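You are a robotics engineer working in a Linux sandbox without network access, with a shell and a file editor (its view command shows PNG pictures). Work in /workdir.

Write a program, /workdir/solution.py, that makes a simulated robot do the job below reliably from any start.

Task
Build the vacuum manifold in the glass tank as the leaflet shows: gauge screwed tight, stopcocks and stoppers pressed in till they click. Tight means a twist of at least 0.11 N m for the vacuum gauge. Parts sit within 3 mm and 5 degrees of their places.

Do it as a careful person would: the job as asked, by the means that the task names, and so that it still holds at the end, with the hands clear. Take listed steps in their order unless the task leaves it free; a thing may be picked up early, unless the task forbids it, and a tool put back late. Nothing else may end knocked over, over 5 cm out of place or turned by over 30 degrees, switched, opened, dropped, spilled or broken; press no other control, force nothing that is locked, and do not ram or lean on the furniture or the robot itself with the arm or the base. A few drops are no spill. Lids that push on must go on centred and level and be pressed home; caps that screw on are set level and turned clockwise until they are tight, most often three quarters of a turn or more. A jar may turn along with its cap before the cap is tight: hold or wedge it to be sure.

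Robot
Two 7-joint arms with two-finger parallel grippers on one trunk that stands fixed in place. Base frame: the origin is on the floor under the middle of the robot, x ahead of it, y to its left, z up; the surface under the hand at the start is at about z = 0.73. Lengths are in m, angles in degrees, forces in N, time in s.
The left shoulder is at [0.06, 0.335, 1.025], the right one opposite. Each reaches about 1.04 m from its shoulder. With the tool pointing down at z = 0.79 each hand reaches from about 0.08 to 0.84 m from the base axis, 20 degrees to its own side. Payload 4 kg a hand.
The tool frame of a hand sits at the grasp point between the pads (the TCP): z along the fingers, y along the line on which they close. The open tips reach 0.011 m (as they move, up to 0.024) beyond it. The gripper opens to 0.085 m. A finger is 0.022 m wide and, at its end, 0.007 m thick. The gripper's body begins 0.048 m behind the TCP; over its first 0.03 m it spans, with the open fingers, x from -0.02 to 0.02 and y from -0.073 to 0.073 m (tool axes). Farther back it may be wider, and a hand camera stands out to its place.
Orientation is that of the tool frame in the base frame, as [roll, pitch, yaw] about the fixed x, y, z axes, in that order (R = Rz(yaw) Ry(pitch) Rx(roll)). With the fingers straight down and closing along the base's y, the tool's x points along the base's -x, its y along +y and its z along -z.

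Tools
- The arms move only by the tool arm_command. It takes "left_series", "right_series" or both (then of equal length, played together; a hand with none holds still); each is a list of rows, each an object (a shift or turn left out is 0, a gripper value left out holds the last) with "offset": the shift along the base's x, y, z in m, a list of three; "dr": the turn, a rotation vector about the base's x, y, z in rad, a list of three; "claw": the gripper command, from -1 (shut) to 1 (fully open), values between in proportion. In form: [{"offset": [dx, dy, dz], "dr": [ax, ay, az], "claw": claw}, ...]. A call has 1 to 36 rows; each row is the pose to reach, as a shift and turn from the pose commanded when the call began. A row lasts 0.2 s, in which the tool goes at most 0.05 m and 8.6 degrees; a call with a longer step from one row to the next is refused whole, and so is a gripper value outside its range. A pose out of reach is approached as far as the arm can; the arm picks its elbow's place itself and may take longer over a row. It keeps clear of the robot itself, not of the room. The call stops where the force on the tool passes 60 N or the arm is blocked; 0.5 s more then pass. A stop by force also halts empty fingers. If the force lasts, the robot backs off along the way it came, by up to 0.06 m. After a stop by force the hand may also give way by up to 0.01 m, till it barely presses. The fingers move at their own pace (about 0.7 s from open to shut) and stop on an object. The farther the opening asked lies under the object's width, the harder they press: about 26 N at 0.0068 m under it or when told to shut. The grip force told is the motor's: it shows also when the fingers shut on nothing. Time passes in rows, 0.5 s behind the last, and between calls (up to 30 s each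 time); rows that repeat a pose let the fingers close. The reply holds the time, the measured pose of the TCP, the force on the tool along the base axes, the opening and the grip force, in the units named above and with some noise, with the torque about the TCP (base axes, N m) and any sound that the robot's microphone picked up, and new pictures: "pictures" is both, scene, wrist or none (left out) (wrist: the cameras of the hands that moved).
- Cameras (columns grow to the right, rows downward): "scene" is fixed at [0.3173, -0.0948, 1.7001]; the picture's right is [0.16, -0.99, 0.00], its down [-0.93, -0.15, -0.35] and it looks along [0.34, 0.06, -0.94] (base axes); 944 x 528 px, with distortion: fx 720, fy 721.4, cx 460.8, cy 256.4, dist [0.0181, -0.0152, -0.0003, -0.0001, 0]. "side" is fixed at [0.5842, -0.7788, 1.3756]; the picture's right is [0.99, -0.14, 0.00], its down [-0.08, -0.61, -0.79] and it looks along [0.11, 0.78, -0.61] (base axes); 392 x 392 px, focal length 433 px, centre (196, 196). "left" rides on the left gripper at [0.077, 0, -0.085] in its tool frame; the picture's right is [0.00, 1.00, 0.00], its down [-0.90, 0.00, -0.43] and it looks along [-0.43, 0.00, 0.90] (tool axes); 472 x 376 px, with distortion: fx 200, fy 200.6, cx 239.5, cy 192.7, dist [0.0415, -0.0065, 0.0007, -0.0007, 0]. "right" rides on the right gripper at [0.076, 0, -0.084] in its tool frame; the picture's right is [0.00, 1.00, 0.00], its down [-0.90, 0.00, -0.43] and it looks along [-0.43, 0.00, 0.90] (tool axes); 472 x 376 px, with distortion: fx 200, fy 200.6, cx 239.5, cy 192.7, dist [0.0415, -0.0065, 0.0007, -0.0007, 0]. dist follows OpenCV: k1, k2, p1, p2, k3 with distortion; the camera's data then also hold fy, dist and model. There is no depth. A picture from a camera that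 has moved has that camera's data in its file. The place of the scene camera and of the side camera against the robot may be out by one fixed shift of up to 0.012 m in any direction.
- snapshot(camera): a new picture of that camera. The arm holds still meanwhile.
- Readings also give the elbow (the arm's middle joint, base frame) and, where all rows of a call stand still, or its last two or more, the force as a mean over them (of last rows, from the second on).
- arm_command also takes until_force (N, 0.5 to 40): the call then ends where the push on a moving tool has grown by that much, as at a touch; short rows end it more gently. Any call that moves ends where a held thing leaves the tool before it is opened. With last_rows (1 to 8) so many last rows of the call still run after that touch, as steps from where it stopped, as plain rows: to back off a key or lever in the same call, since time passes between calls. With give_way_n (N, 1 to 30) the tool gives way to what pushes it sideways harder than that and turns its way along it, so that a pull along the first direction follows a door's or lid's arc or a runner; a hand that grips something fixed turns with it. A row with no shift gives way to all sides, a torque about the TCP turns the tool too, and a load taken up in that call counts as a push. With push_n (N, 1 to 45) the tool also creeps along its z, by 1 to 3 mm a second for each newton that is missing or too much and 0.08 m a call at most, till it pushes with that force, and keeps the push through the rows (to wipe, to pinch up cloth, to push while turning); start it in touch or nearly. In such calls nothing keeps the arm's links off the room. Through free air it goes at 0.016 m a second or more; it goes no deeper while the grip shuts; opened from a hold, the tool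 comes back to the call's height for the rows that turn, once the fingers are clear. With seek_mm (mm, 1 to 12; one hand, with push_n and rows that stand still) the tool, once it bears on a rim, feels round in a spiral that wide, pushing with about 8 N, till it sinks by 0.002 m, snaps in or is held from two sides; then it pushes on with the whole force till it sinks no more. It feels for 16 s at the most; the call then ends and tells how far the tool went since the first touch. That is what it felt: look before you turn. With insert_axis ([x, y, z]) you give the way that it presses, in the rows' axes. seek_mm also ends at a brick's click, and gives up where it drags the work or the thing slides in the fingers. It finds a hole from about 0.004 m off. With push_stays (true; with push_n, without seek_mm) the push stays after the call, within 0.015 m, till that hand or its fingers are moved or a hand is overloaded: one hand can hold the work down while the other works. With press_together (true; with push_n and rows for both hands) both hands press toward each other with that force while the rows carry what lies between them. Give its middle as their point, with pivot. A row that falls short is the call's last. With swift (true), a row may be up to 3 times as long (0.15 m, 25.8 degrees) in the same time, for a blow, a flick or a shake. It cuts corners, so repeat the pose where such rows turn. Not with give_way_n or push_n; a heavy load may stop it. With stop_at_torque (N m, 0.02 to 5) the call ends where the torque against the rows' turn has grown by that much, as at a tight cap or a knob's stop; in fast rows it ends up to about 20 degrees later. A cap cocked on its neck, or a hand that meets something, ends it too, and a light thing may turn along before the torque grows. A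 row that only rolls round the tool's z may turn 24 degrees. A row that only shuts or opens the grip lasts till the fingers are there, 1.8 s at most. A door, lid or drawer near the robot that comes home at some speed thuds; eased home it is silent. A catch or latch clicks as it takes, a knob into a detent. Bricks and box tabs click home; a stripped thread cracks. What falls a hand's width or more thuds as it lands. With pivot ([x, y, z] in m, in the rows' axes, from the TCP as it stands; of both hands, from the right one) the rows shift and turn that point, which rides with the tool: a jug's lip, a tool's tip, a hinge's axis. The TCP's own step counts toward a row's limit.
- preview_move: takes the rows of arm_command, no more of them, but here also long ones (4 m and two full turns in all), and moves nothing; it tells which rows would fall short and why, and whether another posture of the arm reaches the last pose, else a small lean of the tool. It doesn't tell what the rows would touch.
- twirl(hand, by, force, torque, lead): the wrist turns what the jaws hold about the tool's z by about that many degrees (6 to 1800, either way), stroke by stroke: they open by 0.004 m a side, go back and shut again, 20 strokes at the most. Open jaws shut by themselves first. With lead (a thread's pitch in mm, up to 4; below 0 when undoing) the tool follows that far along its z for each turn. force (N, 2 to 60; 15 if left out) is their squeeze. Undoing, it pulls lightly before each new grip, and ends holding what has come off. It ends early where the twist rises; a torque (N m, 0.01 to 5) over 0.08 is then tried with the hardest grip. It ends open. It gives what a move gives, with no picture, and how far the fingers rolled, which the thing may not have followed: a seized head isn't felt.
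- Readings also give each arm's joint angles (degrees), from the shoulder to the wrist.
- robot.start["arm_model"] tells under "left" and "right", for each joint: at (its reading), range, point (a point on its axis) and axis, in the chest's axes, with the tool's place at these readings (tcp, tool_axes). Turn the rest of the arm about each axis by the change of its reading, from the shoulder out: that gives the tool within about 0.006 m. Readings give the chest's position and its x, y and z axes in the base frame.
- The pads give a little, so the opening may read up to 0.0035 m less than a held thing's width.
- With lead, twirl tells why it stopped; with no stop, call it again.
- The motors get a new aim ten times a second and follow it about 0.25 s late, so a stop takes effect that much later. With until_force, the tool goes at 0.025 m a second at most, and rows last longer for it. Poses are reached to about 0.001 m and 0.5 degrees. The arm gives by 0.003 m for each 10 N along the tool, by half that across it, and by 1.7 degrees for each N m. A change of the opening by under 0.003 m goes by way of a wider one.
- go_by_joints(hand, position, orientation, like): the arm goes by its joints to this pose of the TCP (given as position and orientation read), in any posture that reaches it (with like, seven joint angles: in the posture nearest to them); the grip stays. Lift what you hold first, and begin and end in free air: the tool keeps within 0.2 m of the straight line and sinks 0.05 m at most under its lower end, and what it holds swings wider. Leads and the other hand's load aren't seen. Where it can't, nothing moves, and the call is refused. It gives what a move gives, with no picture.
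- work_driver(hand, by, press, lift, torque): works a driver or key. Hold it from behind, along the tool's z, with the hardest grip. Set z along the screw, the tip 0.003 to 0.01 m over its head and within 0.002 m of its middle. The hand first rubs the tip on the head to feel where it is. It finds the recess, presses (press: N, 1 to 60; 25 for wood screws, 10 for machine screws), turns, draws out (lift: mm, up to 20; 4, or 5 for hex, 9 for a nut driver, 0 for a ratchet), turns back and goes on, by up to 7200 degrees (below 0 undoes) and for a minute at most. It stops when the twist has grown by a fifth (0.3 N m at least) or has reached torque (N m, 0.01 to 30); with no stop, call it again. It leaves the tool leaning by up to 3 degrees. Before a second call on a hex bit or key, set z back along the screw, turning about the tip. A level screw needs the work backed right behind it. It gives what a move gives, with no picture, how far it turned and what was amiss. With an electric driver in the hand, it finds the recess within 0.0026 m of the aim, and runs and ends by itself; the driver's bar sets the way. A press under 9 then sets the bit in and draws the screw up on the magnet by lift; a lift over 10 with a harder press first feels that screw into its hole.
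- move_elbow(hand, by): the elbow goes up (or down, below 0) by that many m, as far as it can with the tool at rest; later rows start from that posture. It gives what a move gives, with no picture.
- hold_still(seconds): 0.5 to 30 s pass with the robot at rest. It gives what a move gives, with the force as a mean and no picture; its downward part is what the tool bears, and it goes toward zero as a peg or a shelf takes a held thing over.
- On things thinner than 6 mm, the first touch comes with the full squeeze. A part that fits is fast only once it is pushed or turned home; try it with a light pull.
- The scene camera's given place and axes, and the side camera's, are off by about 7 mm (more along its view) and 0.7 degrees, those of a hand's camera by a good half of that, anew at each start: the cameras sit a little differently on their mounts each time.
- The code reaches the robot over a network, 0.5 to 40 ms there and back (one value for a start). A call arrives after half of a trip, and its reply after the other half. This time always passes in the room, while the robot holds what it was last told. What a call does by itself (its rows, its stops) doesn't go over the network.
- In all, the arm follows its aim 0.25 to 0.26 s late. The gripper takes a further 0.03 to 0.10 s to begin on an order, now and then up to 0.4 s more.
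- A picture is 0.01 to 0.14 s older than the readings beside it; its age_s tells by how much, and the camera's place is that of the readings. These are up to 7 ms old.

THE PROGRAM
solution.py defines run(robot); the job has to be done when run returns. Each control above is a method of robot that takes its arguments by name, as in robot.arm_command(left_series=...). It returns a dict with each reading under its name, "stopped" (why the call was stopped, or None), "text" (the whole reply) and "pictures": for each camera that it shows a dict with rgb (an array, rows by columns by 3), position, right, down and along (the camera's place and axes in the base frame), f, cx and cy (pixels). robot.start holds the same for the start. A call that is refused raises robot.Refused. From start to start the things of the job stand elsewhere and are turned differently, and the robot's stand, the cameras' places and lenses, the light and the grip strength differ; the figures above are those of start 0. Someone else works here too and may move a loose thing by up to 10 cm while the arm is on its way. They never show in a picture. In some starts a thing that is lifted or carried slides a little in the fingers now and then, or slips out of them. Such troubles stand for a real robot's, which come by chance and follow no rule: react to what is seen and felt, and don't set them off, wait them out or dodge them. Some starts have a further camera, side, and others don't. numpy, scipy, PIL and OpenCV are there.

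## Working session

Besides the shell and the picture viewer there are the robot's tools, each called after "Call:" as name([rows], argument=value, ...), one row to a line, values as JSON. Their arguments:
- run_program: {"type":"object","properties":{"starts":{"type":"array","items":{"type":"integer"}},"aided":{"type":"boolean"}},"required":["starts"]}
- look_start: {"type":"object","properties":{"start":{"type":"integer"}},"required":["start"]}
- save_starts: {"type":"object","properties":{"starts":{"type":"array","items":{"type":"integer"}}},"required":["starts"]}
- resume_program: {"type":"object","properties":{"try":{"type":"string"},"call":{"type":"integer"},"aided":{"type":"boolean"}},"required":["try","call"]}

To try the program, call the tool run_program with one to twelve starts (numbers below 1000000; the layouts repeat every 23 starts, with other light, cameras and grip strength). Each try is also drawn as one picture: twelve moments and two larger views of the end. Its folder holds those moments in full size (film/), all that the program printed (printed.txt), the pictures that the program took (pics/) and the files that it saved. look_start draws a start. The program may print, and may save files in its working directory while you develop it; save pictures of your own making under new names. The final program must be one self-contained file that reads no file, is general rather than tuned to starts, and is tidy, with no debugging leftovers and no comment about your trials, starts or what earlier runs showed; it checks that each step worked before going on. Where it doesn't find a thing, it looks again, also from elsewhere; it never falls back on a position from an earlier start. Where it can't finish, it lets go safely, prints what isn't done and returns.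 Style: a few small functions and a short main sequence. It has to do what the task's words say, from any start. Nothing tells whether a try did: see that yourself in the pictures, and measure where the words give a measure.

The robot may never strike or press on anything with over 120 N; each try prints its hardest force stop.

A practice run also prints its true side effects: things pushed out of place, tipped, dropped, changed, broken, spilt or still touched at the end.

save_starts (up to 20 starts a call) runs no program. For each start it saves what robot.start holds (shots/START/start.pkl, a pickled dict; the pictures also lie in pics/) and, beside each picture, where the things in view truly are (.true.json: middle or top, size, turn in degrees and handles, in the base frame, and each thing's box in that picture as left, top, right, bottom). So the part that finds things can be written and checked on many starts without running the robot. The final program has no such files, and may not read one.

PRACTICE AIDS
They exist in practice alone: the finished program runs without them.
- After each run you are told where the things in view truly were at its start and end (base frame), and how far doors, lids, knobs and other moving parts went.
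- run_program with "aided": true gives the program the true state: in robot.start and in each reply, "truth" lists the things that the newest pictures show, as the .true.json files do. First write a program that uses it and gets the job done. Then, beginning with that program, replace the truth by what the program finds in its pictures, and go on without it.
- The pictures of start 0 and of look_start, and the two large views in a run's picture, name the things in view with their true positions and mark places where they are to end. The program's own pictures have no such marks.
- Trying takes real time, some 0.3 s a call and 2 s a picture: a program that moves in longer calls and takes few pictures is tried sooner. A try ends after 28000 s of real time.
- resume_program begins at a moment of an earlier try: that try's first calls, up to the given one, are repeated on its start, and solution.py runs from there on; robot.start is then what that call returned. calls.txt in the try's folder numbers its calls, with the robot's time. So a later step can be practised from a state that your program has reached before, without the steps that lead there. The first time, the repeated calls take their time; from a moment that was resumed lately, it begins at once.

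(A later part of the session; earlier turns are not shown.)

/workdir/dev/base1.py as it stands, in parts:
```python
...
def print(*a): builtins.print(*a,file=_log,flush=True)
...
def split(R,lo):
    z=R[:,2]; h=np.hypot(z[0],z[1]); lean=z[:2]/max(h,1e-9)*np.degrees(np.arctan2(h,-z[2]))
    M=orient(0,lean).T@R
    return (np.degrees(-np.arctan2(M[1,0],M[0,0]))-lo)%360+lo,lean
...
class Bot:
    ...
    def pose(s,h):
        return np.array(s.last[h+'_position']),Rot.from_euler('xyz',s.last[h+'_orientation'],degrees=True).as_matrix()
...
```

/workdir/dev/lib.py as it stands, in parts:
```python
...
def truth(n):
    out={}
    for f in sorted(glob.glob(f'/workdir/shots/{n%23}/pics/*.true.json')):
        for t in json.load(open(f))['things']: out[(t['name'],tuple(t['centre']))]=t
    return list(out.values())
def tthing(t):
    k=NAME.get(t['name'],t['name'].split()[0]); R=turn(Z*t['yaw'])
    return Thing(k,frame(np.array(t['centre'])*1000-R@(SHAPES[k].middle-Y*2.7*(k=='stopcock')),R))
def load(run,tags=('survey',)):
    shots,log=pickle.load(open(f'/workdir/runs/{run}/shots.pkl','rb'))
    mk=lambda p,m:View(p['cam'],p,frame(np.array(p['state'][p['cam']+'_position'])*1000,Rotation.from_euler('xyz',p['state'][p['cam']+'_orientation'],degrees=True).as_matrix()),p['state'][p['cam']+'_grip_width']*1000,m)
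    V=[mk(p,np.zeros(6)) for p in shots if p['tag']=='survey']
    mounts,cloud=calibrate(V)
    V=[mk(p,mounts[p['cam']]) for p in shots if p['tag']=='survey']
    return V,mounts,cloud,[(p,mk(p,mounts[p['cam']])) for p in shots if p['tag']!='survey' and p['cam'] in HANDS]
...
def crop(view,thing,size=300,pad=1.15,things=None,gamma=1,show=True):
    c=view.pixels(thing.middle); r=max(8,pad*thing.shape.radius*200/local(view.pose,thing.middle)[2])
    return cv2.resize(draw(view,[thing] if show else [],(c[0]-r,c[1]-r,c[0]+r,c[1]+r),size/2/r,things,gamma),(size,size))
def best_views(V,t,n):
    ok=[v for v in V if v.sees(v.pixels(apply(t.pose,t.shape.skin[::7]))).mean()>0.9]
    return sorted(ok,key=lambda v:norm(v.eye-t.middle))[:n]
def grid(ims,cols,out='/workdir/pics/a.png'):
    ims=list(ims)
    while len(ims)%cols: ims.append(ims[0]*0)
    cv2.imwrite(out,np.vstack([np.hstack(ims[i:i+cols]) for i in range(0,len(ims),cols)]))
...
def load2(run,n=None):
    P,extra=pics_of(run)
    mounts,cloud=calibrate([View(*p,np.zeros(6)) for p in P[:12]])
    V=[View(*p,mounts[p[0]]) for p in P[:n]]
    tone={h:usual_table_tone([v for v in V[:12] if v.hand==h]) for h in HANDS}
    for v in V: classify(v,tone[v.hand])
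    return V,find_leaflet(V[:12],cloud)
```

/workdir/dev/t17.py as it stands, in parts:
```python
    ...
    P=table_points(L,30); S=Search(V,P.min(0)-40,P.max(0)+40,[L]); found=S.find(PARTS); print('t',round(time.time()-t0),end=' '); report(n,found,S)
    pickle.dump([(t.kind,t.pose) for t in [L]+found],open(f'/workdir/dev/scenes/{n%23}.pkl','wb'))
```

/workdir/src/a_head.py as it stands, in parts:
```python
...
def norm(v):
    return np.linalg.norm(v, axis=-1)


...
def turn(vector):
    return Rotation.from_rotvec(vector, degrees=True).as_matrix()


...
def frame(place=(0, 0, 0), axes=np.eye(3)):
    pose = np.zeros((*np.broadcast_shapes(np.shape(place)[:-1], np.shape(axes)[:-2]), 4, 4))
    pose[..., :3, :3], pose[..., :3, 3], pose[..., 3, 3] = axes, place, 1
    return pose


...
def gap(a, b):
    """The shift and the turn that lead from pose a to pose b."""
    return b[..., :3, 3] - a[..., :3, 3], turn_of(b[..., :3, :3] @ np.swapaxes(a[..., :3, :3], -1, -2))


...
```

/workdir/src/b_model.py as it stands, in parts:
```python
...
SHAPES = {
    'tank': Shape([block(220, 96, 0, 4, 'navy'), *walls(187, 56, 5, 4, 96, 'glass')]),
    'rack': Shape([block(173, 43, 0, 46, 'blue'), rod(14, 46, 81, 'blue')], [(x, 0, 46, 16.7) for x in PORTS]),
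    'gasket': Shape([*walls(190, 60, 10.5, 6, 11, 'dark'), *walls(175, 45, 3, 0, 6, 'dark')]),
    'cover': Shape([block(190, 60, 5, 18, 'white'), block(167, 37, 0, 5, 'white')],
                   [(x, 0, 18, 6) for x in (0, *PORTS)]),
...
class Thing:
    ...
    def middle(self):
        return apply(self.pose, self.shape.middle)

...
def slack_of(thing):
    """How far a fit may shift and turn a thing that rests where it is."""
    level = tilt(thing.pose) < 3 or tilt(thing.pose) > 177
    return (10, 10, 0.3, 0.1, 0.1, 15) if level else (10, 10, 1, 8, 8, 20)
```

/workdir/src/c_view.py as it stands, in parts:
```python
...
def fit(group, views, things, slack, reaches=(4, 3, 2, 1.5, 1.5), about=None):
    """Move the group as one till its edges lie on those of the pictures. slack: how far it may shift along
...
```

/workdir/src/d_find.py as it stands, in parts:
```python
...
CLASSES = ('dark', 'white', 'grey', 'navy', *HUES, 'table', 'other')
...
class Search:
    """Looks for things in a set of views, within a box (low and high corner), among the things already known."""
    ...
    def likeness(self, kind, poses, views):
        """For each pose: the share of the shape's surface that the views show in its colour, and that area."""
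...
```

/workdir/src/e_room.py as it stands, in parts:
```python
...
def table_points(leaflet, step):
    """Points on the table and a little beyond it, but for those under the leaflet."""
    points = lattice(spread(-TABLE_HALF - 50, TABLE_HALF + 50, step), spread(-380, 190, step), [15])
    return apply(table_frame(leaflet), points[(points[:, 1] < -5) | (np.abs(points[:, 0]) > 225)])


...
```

```bash
cd /workdir/dev; cat > t18.py <<'E'
from lib import *
# crops of true things of some kinds with edge share and colour likeness
kinds=sys.argv[1].split(','); ims=[]
for run in sys.argv[2:]:
    run=os.path.basename(run); n=int(run.split('start')[1]); V,L=load2(run,22)
    known=[L]+[Thing(k,p) for k,p in pickle.load(open(f'scenes/{n%23}.pkl','rb'))[1:] if not SHAPES[k].small]
    P=table_points(L,30); S=Search(V,P.min(0)-40,P.max(0)+40,known)
    for t in truth(n):
        T=tthing(t)
        if T.kind not in kinds: continue
        if t['tilt']>170: T.pose=T.pose@frame(Z*T.shape.height,turn(X*180))
        elif t['tilt']>5: continue
        views=S.best_views(T.middle,6); p0=T.pose.copy()
        e=fit([T],views,known,slack_of(T),(4,3,2,1.5)); l=S.likeness(T.kind,[T.pose],views)[0][0]
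        print(n,T.kind,T.middle.round(),'edges %.2f like %.2f'%(e,l),'moved',*gap(p0,T.pose),[int(norm(v.eye-T.middle)) for v in views])
        row=[]
        for v in views[:4]:
            row.append(crop(v,T,150,1.3,show=False))
        v=views[0]; row.append(crop(v,T,150,1.3))
        w=__import__('copy').copy(v); c=v.classes; w.rgb=np.uint8(np.clip(c[...,CLASSES.index('white')][...,None]*np.array([1.,1,1])+c[...,CLASSES.index('red')][...,None]*np.array([1.,0,0])+c[...,CLASSES.index('dark')][...,None]*np.array([0,0,1.])+c[...,CLASSES.index('purple')][...,None]*np.array([0,1.,0]),0,255)); row.append(crop(w,T,150,1.3,show=False))
        ims.append(np.hstack(row))
grid(ims,2)
E
python3 t18.py stopcock,gauge 020_start23 020_start25 020_start32 020_start43
```

```text
23 gauge [ 710. -398.  750.] edges 0.54 like 0.88 moved [ 0.08 -0.34 -0.31] [0.   0.   0.17] [287, 292, 308, 416, 448, 474]
23 stopcock [ 466. -214.  746.] edges 0.76 like 0.68 moved [ 0.   -0.77  0.14] [ 0.   -0.   -4.08] [289, 297, 304, 312, 404, 441]
23 stopcock [737. -90. 746.] edges 0.69 like 0.42 moved [ 0.1  -0.36  0.05] [-0.   -0.   -7.15] [330, 338, 348, 356, 362, 363]
25 gauge [ 605. -314.  750.] edges 0.49 like 0.79 moved [ 0.9  -0.5   0.05] [-0.    0.    0.02] [327, 340, 364, 375, 394, 401]
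25 stopcock [ 763. -309.  746.] edges 0.79 like 0.48 moved [0.56 0.54 0.3 ] [  0.    -0.   -11.55] [287, 299, 399, 433, 445, 471]
25 stopcock [ 818. -215.  746.] edges 0.76 like 0.70 moved [ 0.83 -0.29  0.28] [ -0.    -0.   -11.92] [305, 406, 406, 451, 464, 497]
32 gauge [447. -58. 750.] edges 0.53 like 0.70 moved [-1.08  0.55  0.18] [0.   0.01 0.07] [309, 311, 320, 325, 452, 601]
32 stopcock [ 590. -124.  746.] edges 0.80 like 0.48 moved [-0.22  0.12  0.14] [ 0.   -0.    2.09] [277, 284, 296, 300, 308, 318]
32 stopcock [ 461. -157.  746.] edges 0.77 like 0.61 moved [-0.7   0.29  0.12] [ 0.    0.   -0.57] [269, 293, 299, 306, 326, 380]
43 gauge [ 626. -115.  750.] edges 0.65 like 0.66 moved [ 0.88 -0.1  -0.06] [-0.   -0.01  0.04] [281, 304, 309, 311, 322, 326]
43 stopcock [950. -82. 746.] edges 0.86 like 0.54 moved [0.69 0.31 0.16] [ 0.   -0.01  3.12] [270, 277, 318, 456, 472, 489]
43 stopcock [712.  84. 746.] edges 0.81 like 0.67 moved [0.64 0.05 0.1 ] [ 0.01  0.   -5.49] [320, 328, 334, 344, 353, 355]
```

View /workdir/pics/a.png

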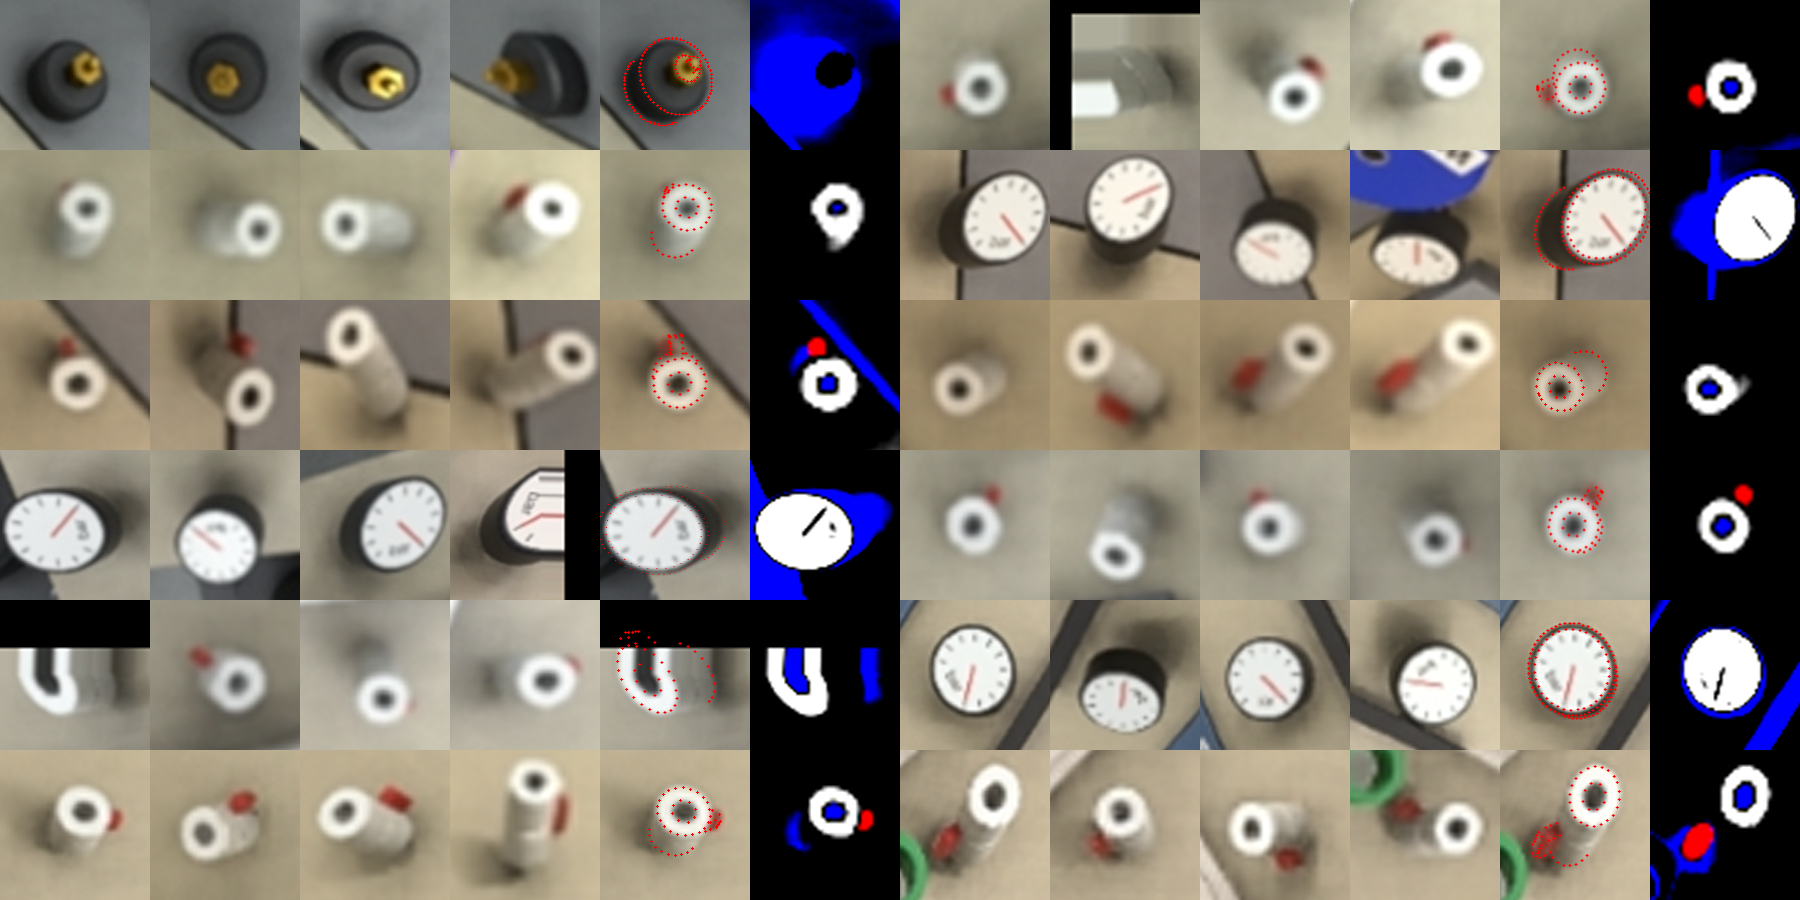

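```bash
cd /workdir/dev; python3 t18.py purple,tube,green 020_start26 020_start44 | cut -c1-150
```

```text
26 tube [462. 244. 771.] edges 0.66 like 0.95 moved [-0.46 -0.8   0.13] [  0.01  -0.   -16.21] [268, 289, 295, 298, 342, 343]
26 tube [486. 218. 771.] edges 0.66 like 0.97 moved [-0.65 -0.63  0.05] [ 0.01 -0.01 -4.75] [272, 279, 284, 302, 353, 362]
26 green [460. 325. 765.] edges 0.75 like 0.81 moved [-0.48 -0.53  0.09] [ 0.02 -0.   -7.8 ] [258, 273, 296, 335, 337, 339]
26 tube [511. 192. 771.] edges 0.72 like 0.88 moved [-0.78 -0.56  0.11] [ 0.01 -0.01  0.18] [266, 275, 279, 280, 313, 318]
26 purple [594. 390. 765.] edges 0.76 like 0.78 moved [-1.04 -0.23  0.07] [ 0.02 -0.02  3.11] [239, 264, 302, 307, 356, 373]
26 tube [536. 166. 771.] edges 0.68 like 0.98 moved [-0.9  -0.65  0.11] [ 0.    0.01 -7.74] [258, 269, 269, 293, 299, 338]
44 tube [652. 406. 771.] edges 0.57 like 0.96 moved [-0.44 -0.49  0.07] [0.   0.   1.46] [274, 295, 320, 372, 411, 450]
44 tube [652. 369. 771.] edges 0.48 like 0.96 moved [-0.39 -0.56 -0.03] [0.   0.   1.32] [286, 298, 316, 345, 392, 395]
44 green [727. 182. 765.] edges 0.59 like 0.83 moved [ 0.02 -1.44 -0.04] [0.02 0.01 0.19] [329, 330, 336, 346, 377, 386]
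44 tube [652. 333. 771.] edges 0.49 like 0.97 moved [ 0.12 -0.52  0.12] [-0.   0.  -0.8] [305, 315, 323, 340, 381, 404]
44 purple [510. 260. 765.] edges 0.76 like 0.78 moved [-0.17 -0.91 -0.13] [0.02 0.   1.5 ] [291, 293, 297, 314, 356, 422]
44 tube [652. 298. 771.] edges 0.62 like 0.95 moved [ 0.23 -0.4  -0.08] [ 0.01  0.   -6.53] [303, 316, 318, 320, 322, 371]
```

View /workdir/pics/a.png

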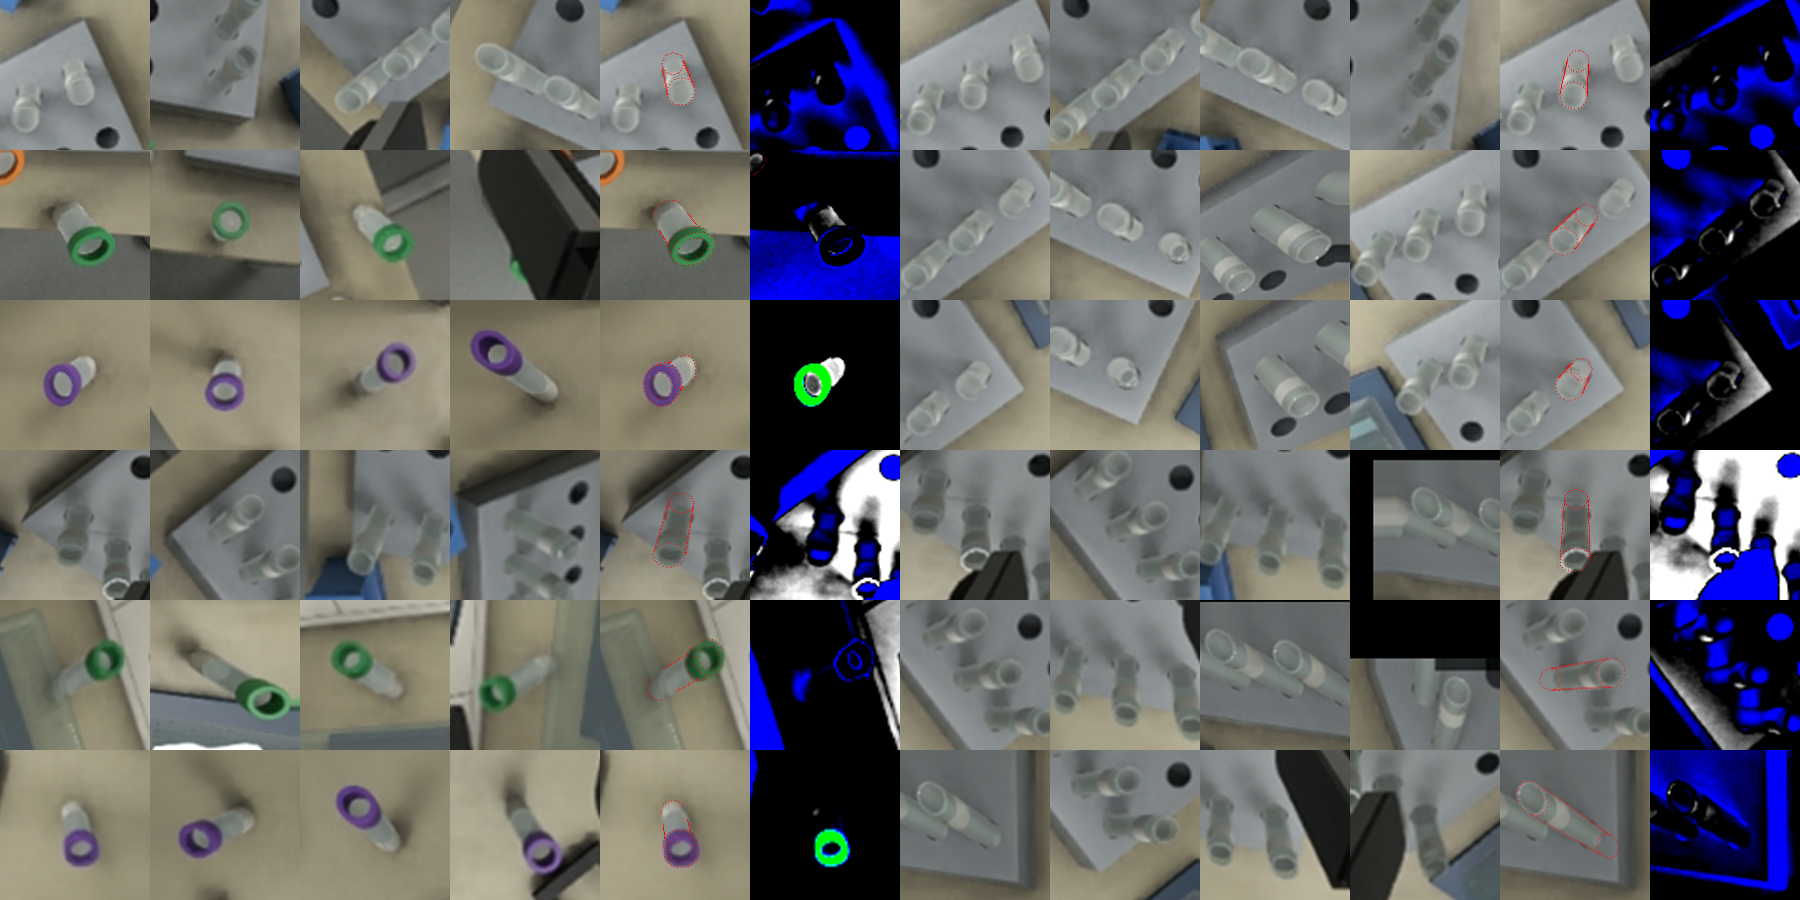

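```bash
cd /workdir && wc -l src/*.py && cat src/a_head.py src/b_model.py
```

```text
   88 src/a_head.py
  252 src/b_model.py
  147 src/c_view.py
  182 src/d_find.py
   74 src/e_room.py
  145 src/f_arm.py
  107 src/g_look.py
  995 total
"""Build the vacuum manifold. Lengths are in mm, angles in degrees, poses are 4 x 4 matrices."""
import contextlib
import functools
import itertools
import re
from collections import namedtuple

import cv2
import numpy as np
from numpy.linalg import inv
from scipy import ndimage
from scipy.optimize import least_squares
from scipy.spatial.transform import Rotation, Slerp

X, Y, Z = np.eye(3)
HANDS = {'left': 1, 'right': -1}


# ---------------------------------------------------------------- geometry

def norm(v):
    return np.linalg.norm(v, axis=-1)


def unit(v):
    return np.asarray(v, float) / np.maximum(norm(v), 1e-9)[..., None]


def turn(vector):
    return Rotation.from_rotvec(vector, degrees=True).as_matrix()


def turn_of(matrix):
    return Rotation.from_matrix(matrix).as_rotvec(degrees=True)


def frame(place=(0, 0, 0), axes=np.eye(3)):
    pose = np.zeros((*np.broadcast_shapes(np.shape(place)[:-1], np.shape(axes)[:-2]), 4, 4))
    pose[..., :3, :3], pose[..., :3, 3], pose[..., 3, 3] = axes, place, 1
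    return pose


def shifted(pose, by):
    return frame(by) @ pose


def turned(pose, vector, about):
    return frame(about, turn(vector)) @ shifted(pose, -np.asarray(about))


def apply(pose, points):
    place = pose[..., None, :3, 3] if np.ndim(points) > 1 else pose[..., :3, 3]
    return points @ np.swapaxes(pose[..., :3, :3], -1, -2) + place


def local(pose, points):
    return apply(inv(pose), points)


def tilt(pose):
    return np.degrees(np.arccos(np.clip(pose[..., 2, 2], -1, 1)))


def gap(a, b):
    """The shift and the turn that lead from pose a to pose b."""
    return b[..., :3, 3] - a[..., :3, 3], turn_of(b[..., :3, :3] @ np.swapaxes(a[..., :3, :3], -1, -2))


def ramp(value, low, high):
    return np.clip((value - low) / (high - low), 0, 1)


def bearing(v):
    return np.degrees(np.arctan2(v[..., 1], v[..., 0]))


def heading(degrees):
    a = np.radians(degrees)
    return np.stack([np.cos(a), np.sin(a), 0 * a], -1)


def spread(low, high, step):
    return np.linspace(low, high, int(np.ceil(abs(high - low) / step)) + 1)


def lattice(*ranges):
    return np.stack(np.meshgrid(*ranges, indexing='ij'), -1).reshape(-1, len(ranges))


# ---------------------------------------------------------------- shapes of the parts

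Solid = namedtuple('Solid', 'round middle half colour')
CLEAR = ('glass', 'tube')


def rod(width, low, high, colour):
    return Solid(True, Z * (low + high) / 2, np.array([width, width, high - low]) / 2, colour)


def block(length, width, low, high, colour, x=0, y=0):
    return Solid(False, np.array([x, y, (low + high) / 2]), np.array([length, width, high - low]) / 2, colour)


def walls(length, width, thick, low, high, colour):
    return [part for s in (-1, 1) for part in (
        block(length, thick, low, high, colour, y=s * (width - thick) / 2),
        block(thick, width, low, high, colour, x=s * (length - thick) / 2))]


def distance_to(solid, points):
    out = np.abs(points - solid.middle)
    if solid.round:
        out = np.stack([norm(out[..., :2]), out[..., 2]], -1) - solid.half[1:]
    else:
        out = out - solid.half
    return norm(np.maximum(out, 0)) + np.minimum(out.max(-1), 0)


def ray_hit(solid, origin, rays):
    """How far along each ray it enters the solid; infinite for a miss."""
    o, d = origin - solid.middle, np.where(np.abs(rays) < 1e-9, 1e-9, rays)
    enter, leave = (-np.sign(d) * solid.half - o) / d, (np.sign(d) * solid.half - o) / d
    enter, leave = enter.max(-1), leave.min(-1)
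    if solid.round:
        a, b = np.sum(d[:, :2] ** 2, -1), d[:, :2] @ o[:2]
        root = np.sqrt(np.maximum(b * b - a * (o[:2] @ o[:2] - solid.half[0] ** 2), 0))
        enter, leave = np.maximum(enter, (-b - root) / a), np.minimum(leave, (-b + root) / a)
    return np.where((enter < leave) & (enter > 0), enter, np.inf)


def ring(radius, step):
    return heading(np.linspace(0, 360, max(8, int(6.3 * radius / step)), endpoint=False))


def edges_of(solid, step):
    """Rows of a point on an edge and the outward normals of the two faces that meet there."""
    if solid.round:
        return [(solid.middle + out * solid.half + Z * s * solid.half, out, Z * s)
                for s in (-1, 1) for out in ring(solid.half[0], step)]
    rows = []
    for (a, b, along), s, t in itertools.product(((X, Y, Z), (Y, Z, X), (Z, X, Y)), (-1, 1), (-1, 1)):
        for u in spread(-1, 1, step / (solid.half @ along))[1:-1]:
            rows.append((solid.middle + (s * a + t * b + u * along) * solid.half, s * a, t * b))
    return rows


def skin_of(solid, step):
    """Rows of a point on the surface and the outward normal there."""
    if solid.round:
        sides = [(solid.middle + (out + Z * u) * solid.half, out) for out in ring(solid.half[0], step)
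                 for u in spread(-1, 1, step / solid.half[2])]
        return sides + [(solid.middle + (out * r + Z * s) * solid.half, Z * s) for s in (-1, 1)
                        for r in spread(0, 1, step / solid.half[0])[1:] for out in ring(r * solid.half[0], step)]
    cells = lattice(*[spread(-1, 1, step / half) for half in solid.half])
    return [(solid.middle + cell * solid.half, out) for out in np.r_[np.eye(3), -np.eye(3)]
            for cell in cells[cells @ out > 0.999]]


class Shape:
    """Solids stacked along z from the foot, and holes (x, y, z, width) that show as circles."""

    def __init__(self, solids, holes=()):
        self.solids, self.holes = solids, np.reshape(holes, (-1, 4))
        self.opaque = [s for s in solids if s.colour not in CLEAR]
        self.height = max(s.middle[2] + s.half[2] for s in solids)
        self.middle = Z * self.height / 2
        self.radius = max(norm(np.abs(s.middle - self.middle) + s.half * [1, not s.round, 1]) for s in solids)
        self.small = self.radius < 50
        drawn = [s for s in solids if s.colour != 'glass']
        point, a, b = np.moveaxis([row for s in drawn for row in edges_of(s, 2 if self.small else 5)], 1, 0)
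        real = self.outside(point + (a - b) * 0.2, drawn) & self.outside(point + (b - a) * 0.2, drawn)
        rims = [(hole[:3] + out * hole[3] / 2, np.cross(Z, out)) for hole in self.holes for out in ring(hole[3] / 2, 3)]
        self.edges = np.concatenate([np.stack([point, np.cross(a, b)], 1)[real], np.reshape(rims, (-1, 2, 3))])
        rows = [(s.colour, *row) for s in solids for row in skin_of(s, 2.5 if self.small else 4)]
        colours, point, out = map(np.array, zip(*rows))
        bare = self.outside(point + out * 0.2, solids)
        self.skin, self.normals, self.colours = point[bare], out[bare], colours[bare]
        telling = ~np.isin(self.colours, ('glass', 'frit', 'brass'))
        for hole in self.holes:
            telling &= (norm(self.skin[:, :2] - hole[:2]) > hole[3] / 2 + 0.5) | (self.skin[:, 2] < hole[2] - 0.1)
        some = np.random.default_rng(0).permutation(np.flatnonzero(telling))[:300]
        self.patches, self.patch_normals, self.patch_colours = self.skin[some], self.normals[some], self.colours[some]

    @staticmethod
    def outside(points, solids):
        return np.all([distance_to(s, points) > 0 for s in solids], 0)

    def outline(self, eye):
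        """Points and directions of the edges, with the flanks of round solids as seen from the eye."""
        side = unit(np.cross(Z, eye))
        flanks = [(s.middle + (side * sign + Z * u) * s.half, Z) for s in self.solids if s.round
                  for sign in (-1, 1) for u in spread(-1, 1, 2 / s.half[2])[1:-1]]
        return np.moveaxis(np.concatenate([self.edges, np.reshape(flanks, (-1, 2, 3))]), 1, 0)


def cartridge(colour):
    return Shape([rod(5.6, 0, 10, 'tube'), rod(16, 10, 27, 'frit'), rod(16, 27, 61.5, 'tube'),
                  rod(19.4, 61.5, 70, colour)], [(0, 0, 70, 12.6)])


PORTS = (-73, -40, 40, 73)
STAND_ROW = (-54, -18, 18, 54)
CARTRIDGES = ('orange', 'green', 'purple', 'yellow')
SHAPES = {
    'tank': Shape([block(220, 96, 0, 4, 'navy'), *walls(187, 56, 5, 4, 96, 'glass')]),
    'rack': Shape([block(173, 43, 0, 46, 'blue'), rod(14, 46, 81, 'blue')], [(x, 0, 46, 16.7) for x in PORTS]),
    'gasket': Shape([*walls(190, 60, 10.5, 6, 11, 'dark'), *walls(175, 45, 3, 0, 6, 'dark')]),
    'cover': Shape([block(190, 60, 5, 18, 'white'), block(167, 37, 0, 5, 'white')],
                   [(x, 0, 18, 6) for x in (0, *PORTS)]),
    'tube stand': Shape([block(148.5, 112, 0, 27, 'grey')], [(x, y, 27, 17) for y in (-28, 28) for x in STAND_ROW]),
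    'parts stand': Shape([block(148.5, 111, 0, 15, 'grey')],
                         [(x, y, 15, d) for y, d in ((-4.2, 12.6), (-39.2, 6)) for x in STAND_ROW] + [(0, 38, 15, 6)]),
    'tube': Shape([rod(16, 0, 75, 'tube')]),
    'gauge': Shape([rod(5.6, 0, 8, 'brass'), rod(12.5, 8, 19.5, 'brass'), rod(38, 19.5, 40, 'dark')], [(0, 0, 40, 33)]),
    'stopcock': Shape([rod(5.6, 0, 9, 'white'), rod(14.5, 9, 33, 'white'), block(3.5, 7, 10, 20.5, 'red', y=-9.2)],
                      [(0, 0, 33, 6.6)]),
    'stopper': Shape([rod(11.6, 0, 7, 'dark'), rod(17.8, 7, 19, 'dark')]),
    **{colour: cartridge(colour) for colour in CARTRIDGES},
}


class Hull:
    """A shape that is only ever in the way: its solids and points on them."""
    small, holes = False, ()

    def __init__(self, solids, steps):
        self.solids = self.opaque = solids
        skin = np.array([point for s, step in zip(solids, steps) for point, _ in skin_of(s, step)])
        self.skin = np.unique(skin[np.min([distance_to(s, skin) for s in solids], 0) > -0.1].round(1), axis=0)
        self.middle = (self.skin.min(0) + self.skin.max(0)) / 2
        self.radius = norm(self.skin - self.middle).max()


def fingertip(opening):
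    """How far the tips reach beyond the tool's origin."""
    return np.sqrt(57.5 ** 2 - (opening / 2 - 5.7) ** 2) - 33


@functools.cache
def hand_shape(opening):
    tip = fingertip(opening)
    fingers = [block(width, thick, tip - 38, tip - back, 'hand', y=side * (opening + thick) / 2)
               for width, thick, back in ((22, 7.5, 0), (16, 12, 5), (28, 22, 25)) for side in (-1, 1)]
    body = [block(40, opening + 66, tip - 60, tip - 36, 'hand'), block(40, max(128, opening + 62), -101, tip - 55, 'hand'),
            block(24, 40, -120, -79, 'hand', x=-47), block(39, 30, -115, -80, 'hand', x=81.5),
            block(88, 92, -166, -141, 'hand', x=44), rod(76, -141, -95, 'hand'), rod(94, -360, -141, 'hand')]
    return Hull(fingers + body, [4] * 6 + [8] + [10] * 3 + [14, 14, 20])


class Thing:
    def __init__(self, kind, pose, shape=None):
        self.kind, self.pose, self.shape = kind, pose, shape or SHAPES[kind]

    @property
    def skin(self):
        return apply(self.pose, self.shape.skin)

    @property
    def middle(self):
        return apply(self.pose, self.shape.middle)

    def hits(self, eye, rays, solids):
        """For each of these solids, how far from the eye each ray enters it."""
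        eye, rays = local(self.pose, eye), rays @ self.pose[:3, :3]
        return np.reshape([ray_hit(s, eye, rays) for s in solids], (len(solids), len(rays)))


def hidden(eye, points, things):
    """Which of the points the things hide from the eye."""
    rays, far = unit(points - eye), norm(points - eye)
    result = np.zeros(len(points), bool)
    for thing in things:
        near = norm(np.cross(rays, thing.middle - eye)) < thing.shape.radius
        if near.any():
            result[near] |= (thing.hits(eye, rays[near], thing.shape.opaque) < far[near] - 0.7).any(0)
    return result


MARKS = {'gauge': [('white', Z * 40, 32), ('dark', Z * 30, 36)],
         'stopcock': [('white', Z * 25, 13), ('red', [0, -10, 15], 7)],
         'stopper': [('dark', Z * 12, 18)], 'tube': [('grey', Z * 37, 18)],
         **{colour: [(colour, Z * 66, 16)] for colour in CARTRIDGES}}
TABLE = 730


def spins(kind, step=15):
    """The turns about its own axis at which a part looks different."""
    return [frame(axes=turn(Z * a)) for a in range(0, 360 if kind == 'stopcock' else 1, step)]


def set_down(kind, axes):
    return frame(Z * -(SHAPES[kind].skin @ axes[2]).min(), axes)


@functools.cache
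def resting_poses(kind):
    """The ways in which a small part can rest on a level surface at z = 0."""
    poses = [set_down(kind, turn(X * lean) @ spin[:3, :3]) for lean in (0, 180) for spin in spins(kind)]
    rolls = (70, 125, 180, 235, 290) if kind == 'stopcock' else (0,)
    for lean, roll, angle in itertools.product((65, 90) if kind == 'gauge' else (90,), rolls, range(0, 360, 15)):
        poses.append(set_down(kind, turn(Z * angle) @ turn(X * lean) @ turn(Z * roll)))
    return poses


def homes(stand, kind):
    """The poses in which this stand's holes take such a part."""
    places = {('tube stand', 'tube'): [(x, y, 3.5) for y in (-28, 28) for x in STAND_ROW],
              ('tube stand', 'cartridge'): [(x, y, 3.5) for y in (-28, 28) for x in STAND_ROW],
              ('parts stand', 'stopper'): [(x, -4.2, 8) for x in STAND_ROW],
              ('parts stand', 'stopcock'): [(x, -39.2, 6.7) for x in STAND_ROW],
              ('parts stand', 'gauge'): [(0, 38, 7)]}
    return [stand.pose @ frame(place) for place in places.get((stand.kind, family(kind)), [])]


def family(kind):
    return 'cartridge' if kind in CARTRIDGES else kind


def support(point, things):
    """The height of the surface under a point."""
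    falls = [t.hits(point + Z * 5, -Z[None], t.shape.opaque).min(initial=np.inf) for t in things if not t.shape.small]
    return max(TABLE, point[2] + 5 - min(falls, default=np.inf))


def overlap(a, b):
    """Whether a takes up room that b has, leaving aside b's holes."""
    if norm(a.middle - b.middle) > a.shape.radius + b.shape.radius:
        return False
    points = local(b.pose, apply(a.pose, a.shape.skin - a.shape.normals * 2))
    inside = np.min([distance_to(s, points) for s in b.shape.solids], 0) < 0
    for hole in b.shape.holes[:0 if b.shape.small else None]:
        inside &= norm(points[:, :2] - hole[:2]) > hole[3] / 2 + 1
    return inside.mean() > 0.06


def slack_of(thing):
    """How far a fit may shift and turn a thing that rests where it is."""
    level = tilt(thing.pose) < 3 or tilt(thing.pose) > 177
    return (10, 10, 0.3, 0.1, 0.1, 15) if level else (10, 10, 1, 8, 8, 20)
```

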